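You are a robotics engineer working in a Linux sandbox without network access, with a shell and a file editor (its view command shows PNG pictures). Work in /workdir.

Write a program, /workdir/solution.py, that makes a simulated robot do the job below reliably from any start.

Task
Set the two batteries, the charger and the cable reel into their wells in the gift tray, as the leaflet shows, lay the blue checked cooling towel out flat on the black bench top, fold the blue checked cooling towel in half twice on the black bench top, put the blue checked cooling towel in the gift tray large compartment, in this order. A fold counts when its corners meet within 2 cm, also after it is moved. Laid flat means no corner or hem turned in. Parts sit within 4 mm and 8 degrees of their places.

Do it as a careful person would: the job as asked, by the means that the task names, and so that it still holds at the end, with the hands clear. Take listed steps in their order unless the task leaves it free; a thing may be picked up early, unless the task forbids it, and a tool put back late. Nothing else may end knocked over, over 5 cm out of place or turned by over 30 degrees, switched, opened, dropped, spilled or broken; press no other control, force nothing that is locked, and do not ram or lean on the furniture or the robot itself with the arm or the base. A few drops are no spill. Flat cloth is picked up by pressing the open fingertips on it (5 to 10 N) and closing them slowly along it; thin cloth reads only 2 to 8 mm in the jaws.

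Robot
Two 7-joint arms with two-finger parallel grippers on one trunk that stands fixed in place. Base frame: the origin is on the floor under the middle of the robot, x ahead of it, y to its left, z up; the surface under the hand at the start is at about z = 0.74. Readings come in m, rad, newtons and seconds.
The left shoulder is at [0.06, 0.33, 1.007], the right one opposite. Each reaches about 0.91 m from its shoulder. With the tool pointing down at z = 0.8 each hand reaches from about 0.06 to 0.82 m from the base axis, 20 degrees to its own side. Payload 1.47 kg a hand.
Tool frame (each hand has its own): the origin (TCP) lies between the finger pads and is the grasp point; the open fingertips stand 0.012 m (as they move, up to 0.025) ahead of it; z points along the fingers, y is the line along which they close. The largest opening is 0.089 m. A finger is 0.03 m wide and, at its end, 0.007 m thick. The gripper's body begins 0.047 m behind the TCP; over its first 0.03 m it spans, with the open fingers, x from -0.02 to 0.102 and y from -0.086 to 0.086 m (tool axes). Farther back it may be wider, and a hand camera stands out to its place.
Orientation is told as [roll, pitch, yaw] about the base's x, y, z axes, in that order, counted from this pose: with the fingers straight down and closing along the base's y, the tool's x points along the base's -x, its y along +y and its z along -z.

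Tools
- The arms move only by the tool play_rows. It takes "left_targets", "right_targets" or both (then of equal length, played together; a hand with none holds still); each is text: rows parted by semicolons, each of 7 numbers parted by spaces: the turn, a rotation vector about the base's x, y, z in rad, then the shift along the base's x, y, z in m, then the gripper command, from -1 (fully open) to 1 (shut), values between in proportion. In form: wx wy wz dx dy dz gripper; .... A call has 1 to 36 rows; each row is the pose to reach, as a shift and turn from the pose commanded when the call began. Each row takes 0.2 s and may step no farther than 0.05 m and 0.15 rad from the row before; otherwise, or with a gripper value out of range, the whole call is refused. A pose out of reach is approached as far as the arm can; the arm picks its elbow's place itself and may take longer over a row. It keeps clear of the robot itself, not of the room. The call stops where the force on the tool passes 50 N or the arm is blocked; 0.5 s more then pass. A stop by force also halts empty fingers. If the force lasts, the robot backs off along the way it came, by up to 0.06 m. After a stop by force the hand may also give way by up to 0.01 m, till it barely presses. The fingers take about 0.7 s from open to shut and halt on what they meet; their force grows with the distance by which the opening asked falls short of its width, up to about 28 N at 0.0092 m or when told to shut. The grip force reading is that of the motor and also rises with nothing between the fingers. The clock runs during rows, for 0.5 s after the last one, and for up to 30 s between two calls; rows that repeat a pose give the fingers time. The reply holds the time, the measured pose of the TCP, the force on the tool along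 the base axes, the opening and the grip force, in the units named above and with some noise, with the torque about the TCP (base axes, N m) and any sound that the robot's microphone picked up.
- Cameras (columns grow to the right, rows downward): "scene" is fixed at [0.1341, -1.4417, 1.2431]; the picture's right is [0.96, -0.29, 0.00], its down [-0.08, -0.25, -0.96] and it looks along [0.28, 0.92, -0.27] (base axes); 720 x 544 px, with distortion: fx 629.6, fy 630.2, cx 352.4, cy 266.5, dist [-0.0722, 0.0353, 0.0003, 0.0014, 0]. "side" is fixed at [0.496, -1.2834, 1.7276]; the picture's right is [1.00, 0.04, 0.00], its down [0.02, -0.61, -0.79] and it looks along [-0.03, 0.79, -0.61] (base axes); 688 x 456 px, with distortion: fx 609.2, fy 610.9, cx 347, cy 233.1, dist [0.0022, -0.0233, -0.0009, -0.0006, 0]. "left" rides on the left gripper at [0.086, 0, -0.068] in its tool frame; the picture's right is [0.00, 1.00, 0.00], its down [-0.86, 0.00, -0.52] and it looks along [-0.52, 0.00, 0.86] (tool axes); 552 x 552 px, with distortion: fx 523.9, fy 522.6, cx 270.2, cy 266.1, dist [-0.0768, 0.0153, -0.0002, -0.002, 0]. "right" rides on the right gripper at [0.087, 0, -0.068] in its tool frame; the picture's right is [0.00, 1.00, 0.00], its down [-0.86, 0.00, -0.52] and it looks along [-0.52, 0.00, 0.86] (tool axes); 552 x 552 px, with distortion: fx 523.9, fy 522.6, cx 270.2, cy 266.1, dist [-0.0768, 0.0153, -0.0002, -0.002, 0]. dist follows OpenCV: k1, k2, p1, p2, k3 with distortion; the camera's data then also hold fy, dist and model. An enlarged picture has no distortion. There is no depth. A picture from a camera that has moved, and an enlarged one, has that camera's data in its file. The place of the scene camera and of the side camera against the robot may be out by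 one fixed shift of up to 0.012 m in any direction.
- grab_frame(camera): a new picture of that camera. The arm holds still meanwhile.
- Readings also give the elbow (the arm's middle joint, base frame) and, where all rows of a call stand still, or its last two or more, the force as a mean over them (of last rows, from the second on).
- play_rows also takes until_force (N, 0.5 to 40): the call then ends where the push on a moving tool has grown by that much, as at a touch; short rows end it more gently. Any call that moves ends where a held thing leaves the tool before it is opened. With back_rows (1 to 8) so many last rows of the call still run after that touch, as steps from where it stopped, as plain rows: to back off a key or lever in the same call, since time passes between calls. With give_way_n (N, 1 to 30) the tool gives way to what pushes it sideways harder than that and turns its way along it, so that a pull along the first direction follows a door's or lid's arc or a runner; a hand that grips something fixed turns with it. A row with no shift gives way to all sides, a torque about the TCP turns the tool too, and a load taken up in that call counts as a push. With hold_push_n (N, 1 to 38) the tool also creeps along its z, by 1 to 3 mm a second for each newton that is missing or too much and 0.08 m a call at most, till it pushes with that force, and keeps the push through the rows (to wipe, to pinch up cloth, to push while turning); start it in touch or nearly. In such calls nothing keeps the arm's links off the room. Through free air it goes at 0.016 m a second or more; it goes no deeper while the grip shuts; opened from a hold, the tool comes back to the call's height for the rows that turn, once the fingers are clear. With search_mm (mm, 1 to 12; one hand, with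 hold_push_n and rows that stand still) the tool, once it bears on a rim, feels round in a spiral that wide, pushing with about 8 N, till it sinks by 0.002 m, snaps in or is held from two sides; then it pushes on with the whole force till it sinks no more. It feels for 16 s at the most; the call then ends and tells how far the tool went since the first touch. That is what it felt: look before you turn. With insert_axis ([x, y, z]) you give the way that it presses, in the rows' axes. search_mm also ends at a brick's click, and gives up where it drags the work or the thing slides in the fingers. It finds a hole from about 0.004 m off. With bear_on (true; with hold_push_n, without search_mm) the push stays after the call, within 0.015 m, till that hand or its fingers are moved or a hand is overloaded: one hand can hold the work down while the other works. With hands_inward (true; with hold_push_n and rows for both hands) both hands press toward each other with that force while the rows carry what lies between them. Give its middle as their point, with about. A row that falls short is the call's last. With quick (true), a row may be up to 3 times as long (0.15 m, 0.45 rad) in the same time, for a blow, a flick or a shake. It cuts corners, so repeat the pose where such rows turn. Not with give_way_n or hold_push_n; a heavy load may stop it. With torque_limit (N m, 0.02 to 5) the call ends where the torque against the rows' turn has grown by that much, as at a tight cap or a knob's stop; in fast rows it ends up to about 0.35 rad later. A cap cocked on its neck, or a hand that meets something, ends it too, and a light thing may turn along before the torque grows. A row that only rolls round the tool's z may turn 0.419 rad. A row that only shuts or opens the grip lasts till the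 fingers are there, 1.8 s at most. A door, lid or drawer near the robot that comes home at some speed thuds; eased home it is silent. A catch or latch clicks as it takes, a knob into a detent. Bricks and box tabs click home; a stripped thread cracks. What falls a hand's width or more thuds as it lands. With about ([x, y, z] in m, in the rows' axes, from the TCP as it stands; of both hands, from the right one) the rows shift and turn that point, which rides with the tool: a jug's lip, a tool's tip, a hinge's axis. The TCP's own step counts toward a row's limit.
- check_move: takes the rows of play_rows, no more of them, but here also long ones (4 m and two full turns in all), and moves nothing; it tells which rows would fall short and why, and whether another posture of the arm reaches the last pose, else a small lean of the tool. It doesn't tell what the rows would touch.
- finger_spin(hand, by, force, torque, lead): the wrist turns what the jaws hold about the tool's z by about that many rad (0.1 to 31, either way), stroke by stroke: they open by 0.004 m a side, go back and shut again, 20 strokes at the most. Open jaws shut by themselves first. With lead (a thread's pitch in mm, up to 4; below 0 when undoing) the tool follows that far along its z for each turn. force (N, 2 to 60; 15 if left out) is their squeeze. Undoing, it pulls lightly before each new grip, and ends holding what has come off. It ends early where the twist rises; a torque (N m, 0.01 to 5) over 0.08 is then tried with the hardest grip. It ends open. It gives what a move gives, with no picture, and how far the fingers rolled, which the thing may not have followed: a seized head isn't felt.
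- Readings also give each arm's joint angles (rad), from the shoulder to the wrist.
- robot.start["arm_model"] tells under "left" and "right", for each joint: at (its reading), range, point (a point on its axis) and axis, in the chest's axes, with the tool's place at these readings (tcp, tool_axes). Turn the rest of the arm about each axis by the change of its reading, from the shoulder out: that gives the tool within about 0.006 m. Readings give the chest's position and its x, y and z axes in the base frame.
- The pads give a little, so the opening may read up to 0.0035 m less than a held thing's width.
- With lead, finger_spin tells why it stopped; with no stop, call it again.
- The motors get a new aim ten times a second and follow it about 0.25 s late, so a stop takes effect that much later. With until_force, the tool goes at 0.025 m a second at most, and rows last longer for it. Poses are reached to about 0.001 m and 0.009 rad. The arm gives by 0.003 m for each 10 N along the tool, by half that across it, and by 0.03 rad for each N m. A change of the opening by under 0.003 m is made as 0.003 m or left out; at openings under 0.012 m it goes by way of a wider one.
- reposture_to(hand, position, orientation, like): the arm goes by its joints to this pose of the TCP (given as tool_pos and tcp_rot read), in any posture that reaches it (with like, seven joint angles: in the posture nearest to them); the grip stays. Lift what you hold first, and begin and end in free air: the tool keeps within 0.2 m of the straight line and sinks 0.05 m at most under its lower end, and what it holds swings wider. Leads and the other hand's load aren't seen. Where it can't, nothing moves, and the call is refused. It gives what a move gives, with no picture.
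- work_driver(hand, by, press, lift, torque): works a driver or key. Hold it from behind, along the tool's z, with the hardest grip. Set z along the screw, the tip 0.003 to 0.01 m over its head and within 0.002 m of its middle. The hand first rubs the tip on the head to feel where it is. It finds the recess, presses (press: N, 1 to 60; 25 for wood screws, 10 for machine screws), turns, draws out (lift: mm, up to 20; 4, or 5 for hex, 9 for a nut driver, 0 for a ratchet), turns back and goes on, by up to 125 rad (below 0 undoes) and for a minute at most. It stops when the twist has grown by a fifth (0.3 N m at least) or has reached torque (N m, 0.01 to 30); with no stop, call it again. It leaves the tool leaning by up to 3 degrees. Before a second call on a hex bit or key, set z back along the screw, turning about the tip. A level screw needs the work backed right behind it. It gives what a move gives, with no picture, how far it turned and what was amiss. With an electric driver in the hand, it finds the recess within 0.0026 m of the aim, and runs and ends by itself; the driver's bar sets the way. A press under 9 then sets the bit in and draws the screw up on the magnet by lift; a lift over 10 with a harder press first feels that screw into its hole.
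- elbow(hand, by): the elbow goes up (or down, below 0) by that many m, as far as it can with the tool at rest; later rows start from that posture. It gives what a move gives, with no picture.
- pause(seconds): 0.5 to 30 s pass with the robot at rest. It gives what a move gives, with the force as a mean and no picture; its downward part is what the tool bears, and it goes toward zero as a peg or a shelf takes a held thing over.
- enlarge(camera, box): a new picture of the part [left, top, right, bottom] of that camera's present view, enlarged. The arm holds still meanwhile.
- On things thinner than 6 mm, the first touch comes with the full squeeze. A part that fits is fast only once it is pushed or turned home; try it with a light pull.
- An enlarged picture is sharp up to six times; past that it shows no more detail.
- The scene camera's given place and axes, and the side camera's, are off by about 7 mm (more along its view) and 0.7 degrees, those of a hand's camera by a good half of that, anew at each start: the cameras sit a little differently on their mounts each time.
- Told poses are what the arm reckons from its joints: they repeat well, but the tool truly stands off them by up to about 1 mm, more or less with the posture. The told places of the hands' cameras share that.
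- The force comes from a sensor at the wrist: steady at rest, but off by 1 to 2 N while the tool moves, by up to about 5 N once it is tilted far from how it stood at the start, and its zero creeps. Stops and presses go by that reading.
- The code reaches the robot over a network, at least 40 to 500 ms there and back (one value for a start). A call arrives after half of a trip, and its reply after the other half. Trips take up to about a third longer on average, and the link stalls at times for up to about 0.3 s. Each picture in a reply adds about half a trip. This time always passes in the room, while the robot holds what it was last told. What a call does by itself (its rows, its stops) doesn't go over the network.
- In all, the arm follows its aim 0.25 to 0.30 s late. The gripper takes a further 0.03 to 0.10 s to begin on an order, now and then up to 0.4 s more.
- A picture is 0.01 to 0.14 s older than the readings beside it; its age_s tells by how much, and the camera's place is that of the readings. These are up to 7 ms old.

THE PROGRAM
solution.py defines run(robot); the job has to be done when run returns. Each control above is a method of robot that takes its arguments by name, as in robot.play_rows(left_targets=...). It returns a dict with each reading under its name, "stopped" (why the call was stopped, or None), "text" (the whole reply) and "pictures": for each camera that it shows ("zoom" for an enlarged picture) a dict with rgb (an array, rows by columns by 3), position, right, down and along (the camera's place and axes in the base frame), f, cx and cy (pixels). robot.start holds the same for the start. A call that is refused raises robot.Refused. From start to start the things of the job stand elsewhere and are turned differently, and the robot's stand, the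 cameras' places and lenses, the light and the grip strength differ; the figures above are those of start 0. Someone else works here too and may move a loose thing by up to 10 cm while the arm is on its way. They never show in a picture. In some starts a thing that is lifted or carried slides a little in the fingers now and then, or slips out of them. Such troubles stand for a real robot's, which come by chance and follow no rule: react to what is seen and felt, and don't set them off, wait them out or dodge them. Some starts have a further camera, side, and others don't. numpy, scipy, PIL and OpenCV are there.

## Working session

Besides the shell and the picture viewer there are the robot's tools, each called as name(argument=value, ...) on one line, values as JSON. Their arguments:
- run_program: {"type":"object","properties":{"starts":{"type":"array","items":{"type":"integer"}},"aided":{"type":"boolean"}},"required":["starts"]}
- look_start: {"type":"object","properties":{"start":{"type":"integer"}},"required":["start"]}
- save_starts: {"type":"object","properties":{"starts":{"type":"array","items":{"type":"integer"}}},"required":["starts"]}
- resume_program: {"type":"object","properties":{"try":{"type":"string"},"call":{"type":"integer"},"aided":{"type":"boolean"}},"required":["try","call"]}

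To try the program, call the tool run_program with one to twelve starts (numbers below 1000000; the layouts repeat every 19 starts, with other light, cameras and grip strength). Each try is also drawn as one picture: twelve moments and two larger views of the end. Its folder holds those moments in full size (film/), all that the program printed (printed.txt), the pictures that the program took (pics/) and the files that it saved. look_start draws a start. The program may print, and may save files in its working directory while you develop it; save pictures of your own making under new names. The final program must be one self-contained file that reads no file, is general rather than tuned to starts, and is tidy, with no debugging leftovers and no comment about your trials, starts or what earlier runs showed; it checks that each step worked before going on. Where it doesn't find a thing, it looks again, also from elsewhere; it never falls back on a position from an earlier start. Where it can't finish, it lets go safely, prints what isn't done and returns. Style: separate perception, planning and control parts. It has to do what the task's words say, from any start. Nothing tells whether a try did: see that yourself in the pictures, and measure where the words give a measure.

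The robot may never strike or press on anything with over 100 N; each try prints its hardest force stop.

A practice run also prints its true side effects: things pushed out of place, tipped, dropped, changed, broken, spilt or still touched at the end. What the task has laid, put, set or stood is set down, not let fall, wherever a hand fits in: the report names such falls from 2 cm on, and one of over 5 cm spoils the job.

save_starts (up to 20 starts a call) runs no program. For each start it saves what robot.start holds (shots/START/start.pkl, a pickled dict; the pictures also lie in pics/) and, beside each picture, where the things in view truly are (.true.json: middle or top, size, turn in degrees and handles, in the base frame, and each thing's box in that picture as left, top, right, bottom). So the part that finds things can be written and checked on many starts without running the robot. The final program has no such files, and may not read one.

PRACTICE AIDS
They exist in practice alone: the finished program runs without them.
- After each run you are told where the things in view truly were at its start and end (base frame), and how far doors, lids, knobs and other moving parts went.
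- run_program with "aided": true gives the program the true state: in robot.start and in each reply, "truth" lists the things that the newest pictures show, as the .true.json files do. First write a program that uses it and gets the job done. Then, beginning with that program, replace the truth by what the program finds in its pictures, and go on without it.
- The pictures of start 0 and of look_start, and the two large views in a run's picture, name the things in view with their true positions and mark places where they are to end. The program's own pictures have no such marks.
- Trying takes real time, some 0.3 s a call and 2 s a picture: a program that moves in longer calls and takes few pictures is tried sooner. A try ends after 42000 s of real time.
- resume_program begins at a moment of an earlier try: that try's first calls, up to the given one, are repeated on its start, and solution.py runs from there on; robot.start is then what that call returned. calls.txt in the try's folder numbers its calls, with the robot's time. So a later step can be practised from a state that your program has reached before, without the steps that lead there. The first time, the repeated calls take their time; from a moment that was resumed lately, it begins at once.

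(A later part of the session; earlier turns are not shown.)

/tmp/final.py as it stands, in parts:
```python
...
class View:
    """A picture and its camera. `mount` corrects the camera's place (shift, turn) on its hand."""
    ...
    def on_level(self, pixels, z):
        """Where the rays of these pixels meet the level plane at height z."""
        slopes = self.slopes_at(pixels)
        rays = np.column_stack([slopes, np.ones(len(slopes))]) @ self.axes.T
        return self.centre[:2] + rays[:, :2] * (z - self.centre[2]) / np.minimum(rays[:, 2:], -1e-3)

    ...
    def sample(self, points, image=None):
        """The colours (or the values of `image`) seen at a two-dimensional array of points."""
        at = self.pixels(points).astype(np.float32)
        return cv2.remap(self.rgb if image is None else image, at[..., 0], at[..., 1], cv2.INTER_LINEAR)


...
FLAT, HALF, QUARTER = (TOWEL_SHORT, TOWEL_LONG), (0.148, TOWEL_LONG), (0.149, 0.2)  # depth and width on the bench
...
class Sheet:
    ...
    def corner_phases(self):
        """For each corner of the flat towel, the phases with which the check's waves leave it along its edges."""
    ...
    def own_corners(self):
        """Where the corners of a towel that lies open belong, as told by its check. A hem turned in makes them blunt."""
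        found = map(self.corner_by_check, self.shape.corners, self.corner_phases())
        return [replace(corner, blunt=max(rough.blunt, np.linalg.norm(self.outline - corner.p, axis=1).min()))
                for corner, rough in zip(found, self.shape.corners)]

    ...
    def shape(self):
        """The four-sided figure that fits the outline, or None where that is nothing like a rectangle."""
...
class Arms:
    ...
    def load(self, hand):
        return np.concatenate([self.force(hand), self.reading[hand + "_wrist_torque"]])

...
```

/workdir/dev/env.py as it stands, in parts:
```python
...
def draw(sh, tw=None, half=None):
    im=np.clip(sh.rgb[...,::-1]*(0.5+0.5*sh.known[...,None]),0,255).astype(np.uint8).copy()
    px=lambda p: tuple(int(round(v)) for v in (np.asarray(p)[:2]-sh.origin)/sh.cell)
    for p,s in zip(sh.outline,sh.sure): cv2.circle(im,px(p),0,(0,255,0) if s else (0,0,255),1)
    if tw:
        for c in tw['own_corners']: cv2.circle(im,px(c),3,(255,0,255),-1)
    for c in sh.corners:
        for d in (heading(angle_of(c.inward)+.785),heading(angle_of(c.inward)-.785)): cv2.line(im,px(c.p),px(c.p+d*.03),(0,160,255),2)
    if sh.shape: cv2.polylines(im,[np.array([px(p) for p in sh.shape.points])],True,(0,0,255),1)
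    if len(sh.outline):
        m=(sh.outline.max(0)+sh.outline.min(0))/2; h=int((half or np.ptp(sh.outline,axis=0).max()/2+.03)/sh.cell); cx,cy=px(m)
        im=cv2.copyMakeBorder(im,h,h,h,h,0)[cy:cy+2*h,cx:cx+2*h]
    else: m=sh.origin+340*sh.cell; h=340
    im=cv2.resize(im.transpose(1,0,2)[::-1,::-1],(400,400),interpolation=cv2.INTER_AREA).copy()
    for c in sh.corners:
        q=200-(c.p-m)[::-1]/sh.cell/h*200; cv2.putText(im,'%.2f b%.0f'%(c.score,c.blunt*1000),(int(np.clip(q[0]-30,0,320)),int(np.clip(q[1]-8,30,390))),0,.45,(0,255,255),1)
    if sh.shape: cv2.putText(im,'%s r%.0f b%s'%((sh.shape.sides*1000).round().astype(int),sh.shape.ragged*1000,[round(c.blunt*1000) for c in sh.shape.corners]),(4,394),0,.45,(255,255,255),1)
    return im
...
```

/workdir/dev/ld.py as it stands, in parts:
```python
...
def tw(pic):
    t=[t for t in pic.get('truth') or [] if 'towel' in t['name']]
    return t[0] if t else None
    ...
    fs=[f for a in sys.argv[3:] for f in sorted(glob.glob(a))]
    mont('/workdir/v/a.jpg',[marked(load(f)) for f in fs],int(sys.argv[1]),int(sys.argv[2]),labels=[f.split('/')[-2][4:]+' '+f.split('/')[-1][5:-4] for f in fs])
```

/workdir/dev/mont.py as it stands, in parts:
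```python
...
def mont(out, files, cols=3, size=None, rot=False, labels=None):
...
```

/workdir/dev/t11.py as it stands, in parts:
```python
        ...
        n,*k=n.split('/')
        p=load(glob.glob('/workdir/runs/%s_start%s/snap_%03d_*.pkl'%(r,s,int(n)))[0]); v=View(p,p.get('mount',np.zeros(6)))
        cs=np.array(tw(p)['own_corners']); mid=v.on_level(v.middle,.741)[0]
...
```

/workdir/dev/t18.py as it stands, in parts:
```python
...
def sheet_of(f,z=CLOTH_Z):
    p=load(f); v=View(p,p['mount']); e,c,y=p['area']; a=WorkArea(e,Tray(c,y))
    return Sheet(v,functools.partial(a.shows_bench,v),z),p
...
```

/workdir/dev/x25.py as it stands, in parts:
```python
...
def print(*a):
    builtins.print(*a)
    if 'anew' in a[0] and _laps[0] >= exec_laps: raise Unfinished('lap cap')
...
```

```bash
cd /workdir; for s in 141 143 148 149 146; do echo == $s; awk '/^== fold_len/{p=1} p' runs/101_start$s/log.txt | grep -vE "span|press|slid|hover|END" | sed -E 's/\[\[.*\]\]//; s/real.*//; s/([0-9]\.[0-9])[0-9]{2}/\1/g' | cut -c1-150; done; python3 /tmp/d3.py | grep 101s
```

```text
== 141
== fold_lengthwise call 349
  touch 0.8 1.1 3.1 39.9
  touch 1.4 1.0 4.8 17.8
  touch 1.8 1.0 4.7 -1.4
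pinched 2.1
lifted 2.1
  touch 0.8 1.1 5.0 36.0
  touch 1.4 1.0 6.3 15.7
  touch 1.8 1.1 6.6 2.0
pinched 2.1
lifted 2.1
survey 64 call 382 0.5 ([148. 396. 149. 395.] 2 (1 1 2 3)) 23:-7,-8,-2 z2 01:-1,-4,1 z4
align ([3 4] 1.4 show [-4  0]) ([0 0] 1.4 show [-3 -2])
survey 65 call 396 0.5 ([148. 399. 148. 399.] 1 (1 1 2 5)) 23:-5,-6,-2 z2 01:3,2,1 z3
align ([ 0 -1] 1.4 show [-1 -3]) ([3 1] 1.4 show [-2  1])
== fold_across call 396
  touch 2.0 0.8 7.7 -11.5
pinched 3.6
lifted 3.6
survey 67 call 415 0.2 ([148. 195. 152. 209.] 2 (3 0 3 1)) 6,19,8 10,-14,3 -9,5,2 -8,-8,0 SPREAD 34
survey 68 call 440 0.2 ([164. 193. 146. 213.] 12 (20 0 4 0)) -15,21,0 11,-16,3 2,5,2 3,-8,0 SPREAD 45
align ([25  4] 0.8 show [11 -5])
survey 69 call 449 0.2 ([166. 193. 146. 212.] 15 (21 0 4 0)) -17,21,0 10,-16,3 2,4,2 3,-8,0 SPREAD 46
align ([26  3] 0.9 show [10 -5])
survey 70 call 458 0.2 ([169. 193. 146. 213.] 18 (23 0 4 0)) -17,20,0 11,-16,3 3,4,2 4,-8,0 SPREAD 46
align ([26  6] 0.9 show [ 7 -3])
survey 71 call 467 0.2 ([170. 193. 145. 214.] 19 (24 0 4 0)) -18,20,0 11,-16,3 3,5,2 4,-8,0 SPREAD 46
align ([28  5] 0.9 show [ 8 -5])
survey 72 call 476 0.2 ([168. 192. 146. 213.] 18 (23 0 4 0)) -17,20,3 11,-16,3 3,4,2 4,-8,0 SPREAD 46
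align ([26  3] 0.8 show [ 8 -5])
< fold_twice snap 73 t 890 
== 143
== fold_lengthwise call 314
  touch 0.8 1.2 3.0 38.7
  touch 1.4 1.0 4.8 20.1
  touch 1.9 1.1 4.7 -8.5
pinched 1.7
lifted 1.7
  touch 0.8 0.9 4.9 43.0
  touch 1.4 1.0 6.6 31.8
  touch 2.2 1.2 6.0 0.5
pinched 2.4
lifted 2.0
survey 59 call 347 0.5 ([141. 400. 150. 393.] 2 (3 1 2 4)) 23:9,-6,0 z0 01:-2,2,1 z3
align ([6 0] 1.4 show [0 0]) ([9 0] 1.4 show [2 3])
survey 60 call 361 0.5 ([146. 400. 146. 396.] 2 (4 2 1 5)) 23:4,-3,0 z0 01:2,2,0 z2
align ([3 0] 1.4 show [0 0]) ([3 1] 1.4 show [3 0])
== fold_across call 361
  touch 2.0 0.9 10.4 2.5
pinched 11.2
lifted 10.9
survey 62 call 380 0.3 ([196. 212. 168. 244.] 59 (38 4 3 7)) 23:5,-4,0 z0 01:56,-151,4 z9
< fold_twice snap 63 t 819 
== 148
== fold_lengthwise call 328
  touch 0.8 0.5 4.9 66.4
  touch 1.4 0.5 6.0 42.0
  touch 2.2 0.3 6.2 -0.5
pinched 2.0
lifted 2.0
  touch 0.8 0.3 4.7 27.5
  touch 1.4 0.3 7.7 11.3
pinched 2.9
lifted 2.9
survey 54 call 360 0.5 ([146. 397. 148. 395.] 2 (0 3 2 3)) 01:13,16,11 z11 23:-1,2,-1 z3
align ([ 4 -4] 1.4 show [ 2 -1]) ([3 0] 1.4 show [-2 -3])
survey 55 call 374 0.5 ([146. 399. 148. 392.] 2 (0 3 4 2)) 01:11,10,3 z3 23:-2,3,-2 z3
align ([ 3 -2] 1.4 show [ 3 -3]) ([-3  1] 1.4 show [-6 -2])
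== fold_across call 374
  touch 2.0 0.4 9.5 8.1
pinched 4.0
lifted 4.0
survey 57 call 393 0.2 ([148. 199. 153. 197.] 3 (0 3 2 0)) -8,-7,0 4,2,1 4,0,13 1,4,13 SPREAD 19
survey 58 call 419 0.2 ([149. 198. 148. 195.] 1 (0 4 1 0)) -5,-5,0 2,0,2 6,1,8 -3,4,7 SPREAD 14
align ([ 0 -8] 1.4 show [-3 -9])
survey 59 call 428 0.2 ([149. 198. 148. 194.] 1 (0 4 2 0)) -4,-5,0 1,0,2 6,1,8 -2,4,8 SPREAD 14
align ([-1 -8] 1.4 show [-4 -8])
survey 60 call 437 0.2 ([144. 198. 150. 196.] 1 (0 0 2 0)) -2,-2,0 2,2,2 6,2,6 -5,-3,5 SPREAD 12
align ([5 1] 1.3 show [ 1 -1])
feel [4.6 3.9 3.1]
< fold_twice snap 61 t 918 
== 149
== fold_lengthwise call 339
  touch 0.8 1.6 4.0 32.4
  touch 1.4 1.4 6.2 8.7
pinched 1.9
lifted 1.9
  touch 0.8 0.8 5.4 40.3
  touch 1.4 1.0 6.7 22.2
  touch 2.0 1.1 6.5 -14.2
pinched 2.9
lifted 2.9
survey 57 call 371 0.5 ([146. 398. 148. 396.] 4 (5 1 2 3)) 23:9,9,10 z13 01:-6,5,-16 z16
align ([3 0] 1.4 show [-2  1]) ([6 2] 1.4 show [1 1])
survey 58 call 385 0.5 ([145. 400. 149. 394.] 3 (4 1 2 3)) 23:7,5,0 z4 01:-4,1,-6 z6
align ([-1  0] 1.4 show [-1 -4]) ([3 1] 1.4 show [2 1])
== fold_across call 385
  touch 2.0 0.6 11.0 5.6
pinched 6.7
lifted 6.0
survey 60 call 404 0.2 ([145. 201. 155. 199.] 2 (1 3 2 2)) -2,0,16 13,6,15 -9,-5,2 -2,-1,3 SPREAD 28
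survey 61 call 430 0.2 ([144. 195. 147. 194.] 1 (1 0 1 0)) 0,-1,10 -2,-2,17 -5,-2,2 7,6,2 SPREAD 19
align ([1 0] 1.4 show [-1 -1])
feel [5.1 4.8 3.3]
advance [9 6]
survey 62 call 448 0.2 ([201. 185. 184. 140.] 51 (33 3 23 16)) 53,-10,10 -59,39,6 1,-17,4 6,-13,5 SPREAD 122
< fold_twice snap 63 t 873 
== 146
== fold_lengthwise call 267
  touch 0.8 0.6 6.2 21.1
  touch 1.2 0.6 7.7 24.5
  touch 1.9 0.5 7.6 4.8
pinched 2.4
lifted 2.0
  touch 0.8 0.3 4.8 29.2
  touch 1.4 0.4 6.7 9.3
pinched 2.4
lifted 2.0
survey 49 call 299 0.5 ([148. 398. 149. 393.] 3 (4 2 0 4)) 01:-21,7,0 z0 23:10,6,-4 z4
align ([ 7 -4] 1.4 show [0 1]) ([13  0] 1.4 show [-1 -2])
survey 50 call 313 0.5 ([147. 398. 149. 394.] 2 (2 2 0 5)) 01:-8,4,0 z0 23:7,7,-2 z2
align ([ 3 -2] 1.4 show [-1  0]) ([3 2] 1.4 show [ 0 -2])
== fold_across call 313
  touch 2.0 0.7 12.1 9.3
pinched 6.4
lifted 6.4
survey 52 call 332 0.2 ([150. 202. 149. 199.] 1 (4 2 1 1)) 1,-7,0 -7,-4,0 -1,-3,5 8,15,24 SPREAD 34
STOP stopped in row 3 (left hand): the held thing left the tool; the commanded pose is now the measured one 643.8 [0.3 0.1 0.8]
survey 53 call 358 0.2 ([150. 199. 146. 195.] 1 (4 3 1 1)) 2,-5,0 -5,-2,0 0,1,5 3,5,20 SPREAD 23
align ([-5 -7] 1.4 show [-5 -7])
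survey 54 call 367 0.2 ([149. 197. 147. 193.] 2 (4 1 2 1)) 4,-3,0 -5,-1,0 -1,0,4 2,3,20 SPREAD 21
align ([-3  0] 1.4 show [-4 -2])
feel [4.6 4.2 3.3]
advance [12  7]
survey 55 call 385 0.2 ([157. 200. 149. 197.] 2 (2 5 1 2)) 11,-1,0 0,1,0 -4,-1,2 -6,2,20 SPREAD 26
< fold_twice snap 56 t 710 
== tow [0.4 0.2] 0.8
  touch 4.0 1.2 4.7 -12.9
pinched 4.0
lifted 3.6
packed 59 (([ 0.5 -0.1] 3.0 0.1 0.1) -0.0) -4,-4,4 -2,1,5 0,4,7 5,-1,27 SPREAD 25
centred 60 (([ 0.5 -0.1] 3.1 0.1 0.1) 0.0) -4,-4,4 -2,1,5 -1,3,7 6,-1,27 SPREAD 25
in tray 61 [-2  2] 1.4 -4,-4,4 -2,1,5 -1,3,7 6,-1,27 SPREAD 25
< put_in_tray snap 62 t 767 
101s139 lap 0 firsts 1 lays 1 top 2 blunt 9 2 2 0 zNL 3 zFL 9 lift 6.00 | top z [16, 8, 10, 9] inner [11, 9, 8, 9] True
101s140 lap 0 firsts 1 lays 1 top 2 blunt 7 3 4 1 zNL 0 zFL 10 lift 3.70 | top z [6, 6, 6, 7, 7] inner [6, 4, 4, 4, 5] True
101s141 lap 0 firsts 2 lays 1 top 0 blunt 1 0 4 2 zNL 8 zFL 10 lift 3.60 | top z [8, 0, 0, 0, 0, 3] inner [3, 3, 3, 3, 3, 3] False
101s142 lap 0 firsts 1 lays 1 top 2 blunt 5 3 2 1 zNL 4 zFL 10 lift 10.8 | top z [22, 13, 15, 13] inner [8, 7, 7, 4] True
101s144 lap 0 firsts 1 lays 1 top 2 blunt 7 1 2 0 zNL 3 zFL 10 lift 3.60 | top z [18, 12, 11, 6] inner [16, 11, 10, 6] True
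101s145 lap 0 firsts 2 lays 5 top 1 blunt 5 10 4 4 zNL 0 zFL 0 lift 4.40 | top z [20, 19, 19, 18] inner [4, 3, 3, 2] True
101s146 lap 0 firsts 1 lays 2 top 3 blunt 5 5 0 6 zNL 0 zFL 3 lift 6.40 | top z [24, 20, 20, 20] inner [5, 5, 4, 2] True
101s147 lap 0 firsts 1 lays 1 top 2 blunt 3 2 8 1 zNL 0 zFL 1 lift 6.30 | top z [13, 7, 8, 6] inner [4, 3, 3, 2] True
101s148 lap 0 firsts 3 lays 1 top 3 blunt 5 6 0 0 zNL 8 zFL 7 lift 4.00 | top z [13, 7, 8, 5] inner [13, 8, 8, 6] False
101s149 lap 0 firsts 2 lays 2 top 1 blunt 4 3 5 7 zNL 0 zFL 10 lift 6.00 | top z [15, 17, 6] inner [16, 10, 10] False
101s150 lap 0 firsts 3 lays 1 top 3 blunt 4 5 1 7 zNL 6 zFL 8 lift 11.2 | top z [18, 11, 11, 12, 12, 12] inner [15, 10, 11, 11, 11, 7] True
```

```bash
cd /workdir/dev; cat > pv.py <<'EOF'
"""pv.py COLS SIZE HALF run:snaps : plan views of snaps, centred on the towel"""
from env import *
ims=[];lab=[]; N=int(sys.argv[2]); half=float(sys.argv[3])
for a in sys.argv[4:]:
    run,nums=a.split(':'); r,s=run.split('s')
    for n in nums.split(','):
        p=load(glob.glob('/workdir/runs/%s_start%s/snap_%03d_*.pkl'%(r,s,int(n)))[0]); v=View(p,p.get('mount',np.zeros(6))); t=tw(p)
        c=(np.array(t['own_corners']).mean(0) if half<.09 else t['centre']) if t else v.on_level(v.middle,.747)[0]
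        g=(np.arange(N)-N/2)*2*half/N; X,Y=np.meshgrid(c[0]-g,c[1]-g,indexing='ij')
        im=np.clip(v.sample(np.dstack([X,Y,np.full(X.shape,.747)]))[...,::-1],0,255).astype(np.uint8).copy()
        for k,q in enumerate(t['own_corners'] if t else []):
            u=tuple(int(N/2+(c[i]-q[i])*N/2/half) for i in (1,0)); cv2.circle(im,u,2,(0,0,255),-1); cv2.putText(im,str(k),(u[0]+3,u[1]),0,.4,(0,0,255))
        ims.append(im); lab.append('%s:%s'%(s,n))
mont('/workdir/v/a.jpg',ims,int(sys.argv[1]),N,labels=lab)
EOF
python3 pv.py 4 440 0.15 101s141:67,68 101s143:62 101s148:60 101s149:60,61,62 101s146:52,53,55 101s145:$(grep -E "^survey.*SPREAD" ../runs/101_start145/log.txt | awk '{print $2}' | sed -n '1p;$p' | paste -sd,)
```

```text
(no output)
```

View /workdir/v/a.jpg

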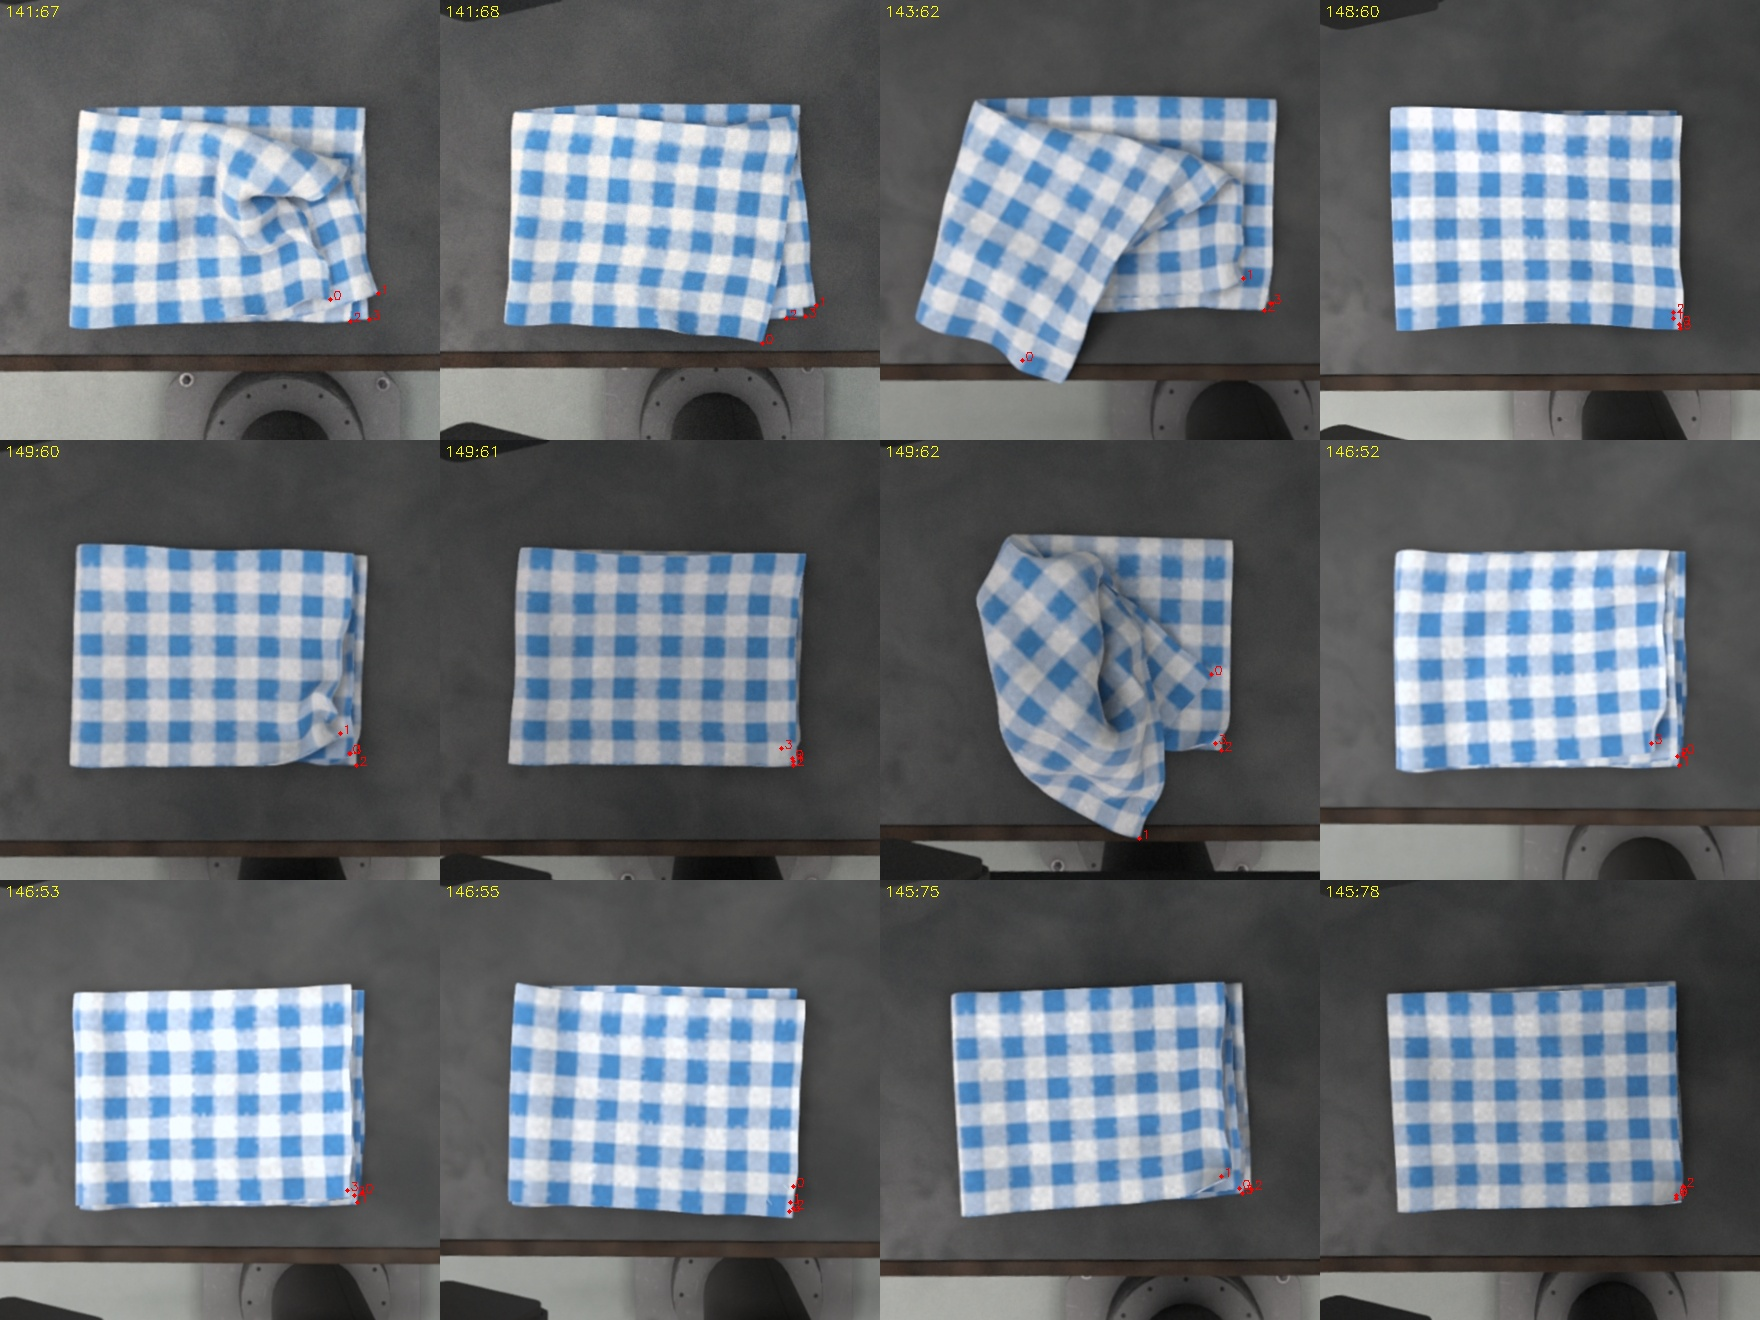

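```bash
cd /workdir/dev
cat > t44.py <<'EOF'
from t18 import *
def corners(l):
    m=re.findall(r'(-?\d+),(-?\d+),(-?\d+)',l or ''); return np.array(m,float) if len(m)==4 else None
sp=lambda c:np.linalg.norm(c[:,None]-c,axis=2).max()
PH={};T=[];FE=[]
for d in sorted(glob.glob('/workdir/runs/10?_start*')+glob.glob('/workdir/runs/097_start*')):
    adv=None
    for l in open(d+'/log.txt'):
        if l.startswith('survey'): last=l
        if l.startswith('== fold_len'):
            f=glob.glob(d+'/snap_%03d_*'%int(last.split()[1])); sh,p=sheet_of(f[0]); C=np.array(tw(p)['own_corners'])
            idx=[np.argmin(np.linalg.norm(C[:,:2]-c.p,axis=1)) for c in sh.shape.corners]
            PH.setdefault(idx[3],[]).append(sh.corner_phases()[3]); bl=sh.own_corners()[3].blunt
        if l.startswith('feel'):
            b,t,i=map(float,re.findall(r'-?[0-9.]+',l)); c=corners(last)[idx]; FE.append((round(t-(b+i)/2,2),round(t-i,1),round(max(t,b)-i,1),d[-3:],int(sp(c[:,:2])),(c[:,:2]-c[:,:2].min(0)).astype(int).tolist()))
        if l.startswith('advance'): adv=(l[8:-1],corners(last)[idx])
        if l.startswith('in tray') and adv:
            p=corners(l)[idx]; p=np.column_stack([-p[:,1],p[:,0],p[:,2]]); b=corners(last)[idx]; off=lambda c:(c[2:,:2].mean(0)-c[:2,:2].mean(0)).round().astype(int)
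            T.append(p); print(d[-3:],'top',idx[3],'b%.0f'%(bl*1000),'cmd',adv[0],'before',off(adv[1]),'after',off(b),'tray',off(p),int(sp(p)))
for k,v in PH.items(): v=np.exp(1j*np.array(v)); m=v.mean(0); print(k,len(v),np.angle(m).round(2),np.abs(np.angle(v/m)).max(0).round(2))
for dx in (-2,0,2,4):
    o=[]
    for dy in (-4,-2,0,2):
        S=np.array([sp(p+np.array([[0,0,0],[0,0,0],[dx,dy,0],[dx,dy,0]])) for p in T]); o.append('%.1f/%d'%((S**6).mean()**(1/6),(S>18).sum()))
    print(dx,o)
for r in sorted(FE)[:14]: print(r)
print([ (r[0],r[2],r[4]) for r in sorted(FE)[14:] if r[4]>14 or r[2]>2.4])
EOF
python3 t44.py
```

```text
127 top 2 b7 cmd [12  9] before [2 6] after [-2  4] tray [0 4] 18
128 top 2 b0 cmd [9 9] before [ 2 -6] after [-1 -8] tray [ 0 -7] 12
129 top 2 b1 cmd [11  5] before [0 0] after [-6  0] tray [-2  2] 16
130 top 1 b7 cmd [11 10] before [0 0] after [-8 -4] tray [-2  2] 11
132 top 3 b5 cmd [9 8] before [-1  2] after [-9 -3] tray [-8  3] 22
133 top 2 b1 cmd [12  9] before [  4 -10] after [ -4 -12] tray [ 0 -6] 16
134 top 0 b8 cmd [ 9 11] before [2 4] after [-4  2] tray [0 1] 12
135 top 2 b1 cmd [10  6] before [3 0] after [-2 -4] tray [0 0] 9
136 top 2 b1 cmd [10  9] before [ 2 -1] after [-2 -2] tray [ 2 -2] 8
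137 top 3 b5 cmd [11  5] before [0 0] after [-8  1] tray [-4  0] 14
138 top 3 b6 cmd [11  8] before [4 3] after [-4  2] tray [4 2] 12
139 top 2 b1 cmd [10  8] before [-7 -4] after [-12  -6] tray [-4  2] 10
140 top 2 b2 cmd [10 11] before [0 6] after [-4  6] tray [-4  6] 10
142 top 2 b1 cmd [13 10] before [4 4] after [-8  2] tray [-8  3] 20
144 top 2 b1 cmd [14  8] before [-2 -4] after [-16  -8] tray [-13  -2] 18
145 top 1 b4 cmd [10  8] before [2 6] after [-4  2] tray [-2  4] 20
146 top 3 b6 cmd [12  7] before [1 4] after [-10   0] tray [-2  6] 25
147 top 2 b1 cmd [10  7] before [2 2] after [-6  1] tray [-3  2] 14
150 top 3 b8 cmd [11 10] before [0 4] after [-7  2] tray [-6  4] 18
0 12 [ 0.58 -1.38] [0.21 0.38]
1 10 [0.53 1.55] [0.11 0.18]
3 13 [-2.61 -1.37] [0.12 0.21]
2 21 [-2.58  1.56] [0.13 0.19]
-2 ['18.3/6', '18.5/6', '18.9/7', '19.5/7']
0 ['17.9/6', '18.0/5', '18.4/7', '18.9/7']
2 ['17.7/4', '17.8/5', '18.1/6', '18.7/6']
4 ['17.8/4', '17.9/4', '18.2/6', '18.7/6']
(-0.1, 0.8, 1.8, 't92', 16, [[1, 9], [0, 12], [11, 0], [1, 10]])
(0.05, 0.8, 1.5, '148', 12, [[3, 1], [7, 5], [11, 5], [0, 0]])
(0.2, 0.9, 1.4, 't95', 8, [[0, 0], [0, 6], [6, 6], [2, 8]])
(0.25, 0.9, 1.3, '133', 18, [[8, 8], [0, 15], [10, 0], [7, 2]])
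(0.25, 0.9, 1.3, '146', 9, [[9, 0], [0, 2], [4, 3], [7, 6]])
(0.25, 1.0, 1.5, '150', 9, [[0, 0], [4, 8], [1, 9], [4, 8]])
(0.25, 1.2, 1.9, '132', 7, [[0, 3], [7, 0], [2, 1], [3, 5]])
(0.3, 1.1, 1.6, '100', 9, [[2, 0], [3, 2], [0, 6], [7, 0]])
(0.3, 1.1, 1.6, '137', 6, [[2, 0], [4, 2], [0, 0], [6, 2]])
(0.4, 1.0, 1.2, 't95', 11, [[0, 5], [1, 0], [11, 5], [3, 5]])
(0.4, 1.1, 1.4, 't94', 9, [[2, 4], [0, 8], [2, 0], [7, 8]])
(0.4, 1.1, 1.4, 't99', 10, [[0, 0], [2, 8], [9, 6], [2, 10]])
(0.4, 1.1, 1.4, 't99', 14, [[9, 0], [0, 6], [14, 2], [5, 3]])
(0.4, 1.2, 1.6, '138', 8, [[0, 0], [1, 7], [6, 6], [2, 7]])
[]
```

```bash
cd /workdir/dev; ls; wc -l a_head* b_* c_* d_* e_*; cat sub.py; cat mkf.py
```

```text
_st.py
a_head.py
b_cloth.py
b_see.py
b_tray.py
base0.py
c_cloth.py
c_ctl.py
c_plan.py
cz.py
d_ctl.py
dbg.py
dbg2.py
e1.py
e_cloth.py
e_parts.py
env.py
lay.py
ld.py
lg.sh
lint.py
mix.py
mk.sh
mkf.py
mkr.py
mock.py
mont.py
mounts.pkl
old
p.py
pl.sh
pv.py
raw.py
states.pkl
sub.py
sum.sh
t1.py
t10.py
t11.py
t12.py
t13.py
t14.py
t15.py
t16.py
t17.py
t18.py
t19.py
t2.py
t20.py
t21.py
t22.py
t23.py
t24.py
t25.py
t26.py
t27.py
t28.py
t29.py
t3.py
t30.py
t31.py
t32.py
t33.py
t34.py
t35.py
t36.py
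t37.py
t38.py
t39.py
t4.py
t40.py
t41.py
t42.py
t43.py
t44.py
t5.py
t6.py
t7.py
t8.py
t9.py
u.py
u1.py
u2.py
u3.py
x1.py
x10.py
x11.py
x12.py
x13.py
x14.py
x15.py
x16.py
x17.py
x18.py
x19.py
x2.py
x20.py
x21.py
x22.py
x23.py
x24.py
x25.py
x3.py
x4.py
x5.py
x6.py
x7.py
x8.py
x9.py
xlib.py
   131 a_head.py
   313 b_cloth.py
   226 b_see.py
   166 b_tray.py
   281 c_cloth.py
    81 c_ctl.py
   132 c_plan.py
   147 d_ctl.py
   597 e_cloth.py
   310 e_parts.py
  2384 total
def sub(f,a,b,n=1):
    s=open(f).read(); assert s.count(a)>=1,(f,a); open(f,'w').write(s.replace(a,b) if n==0 else s.replace(a,b,n))
def between(f,a,b,new):
    s=open(f).read(); i=s.index(a); j=s.index(b,i) if b else len(s); open(f,'w').write(s[:i]+new+s[j:])
"""mkf.py [OUT]: the final file = dev parts without their debug statements"""
import re, sys
s = ''.join(open('/workdir/dev/%s.py' % f).read() for f in 'a_head b_see b_tray b_cloth c_plan c_cloth d_ctl e_parts e_cloth'.split())
s = re.sub(r'\n +(note|check_held)\(.*', '', s)
assert not re.search(r'\b(note|_D|mm|towel_truth|true_part|peek|stage)\(|_D\.', s)
open(sys.argv[1] if len(sys.argv) > 1 else '/workdir/solution.py', 'w').write(s)
```

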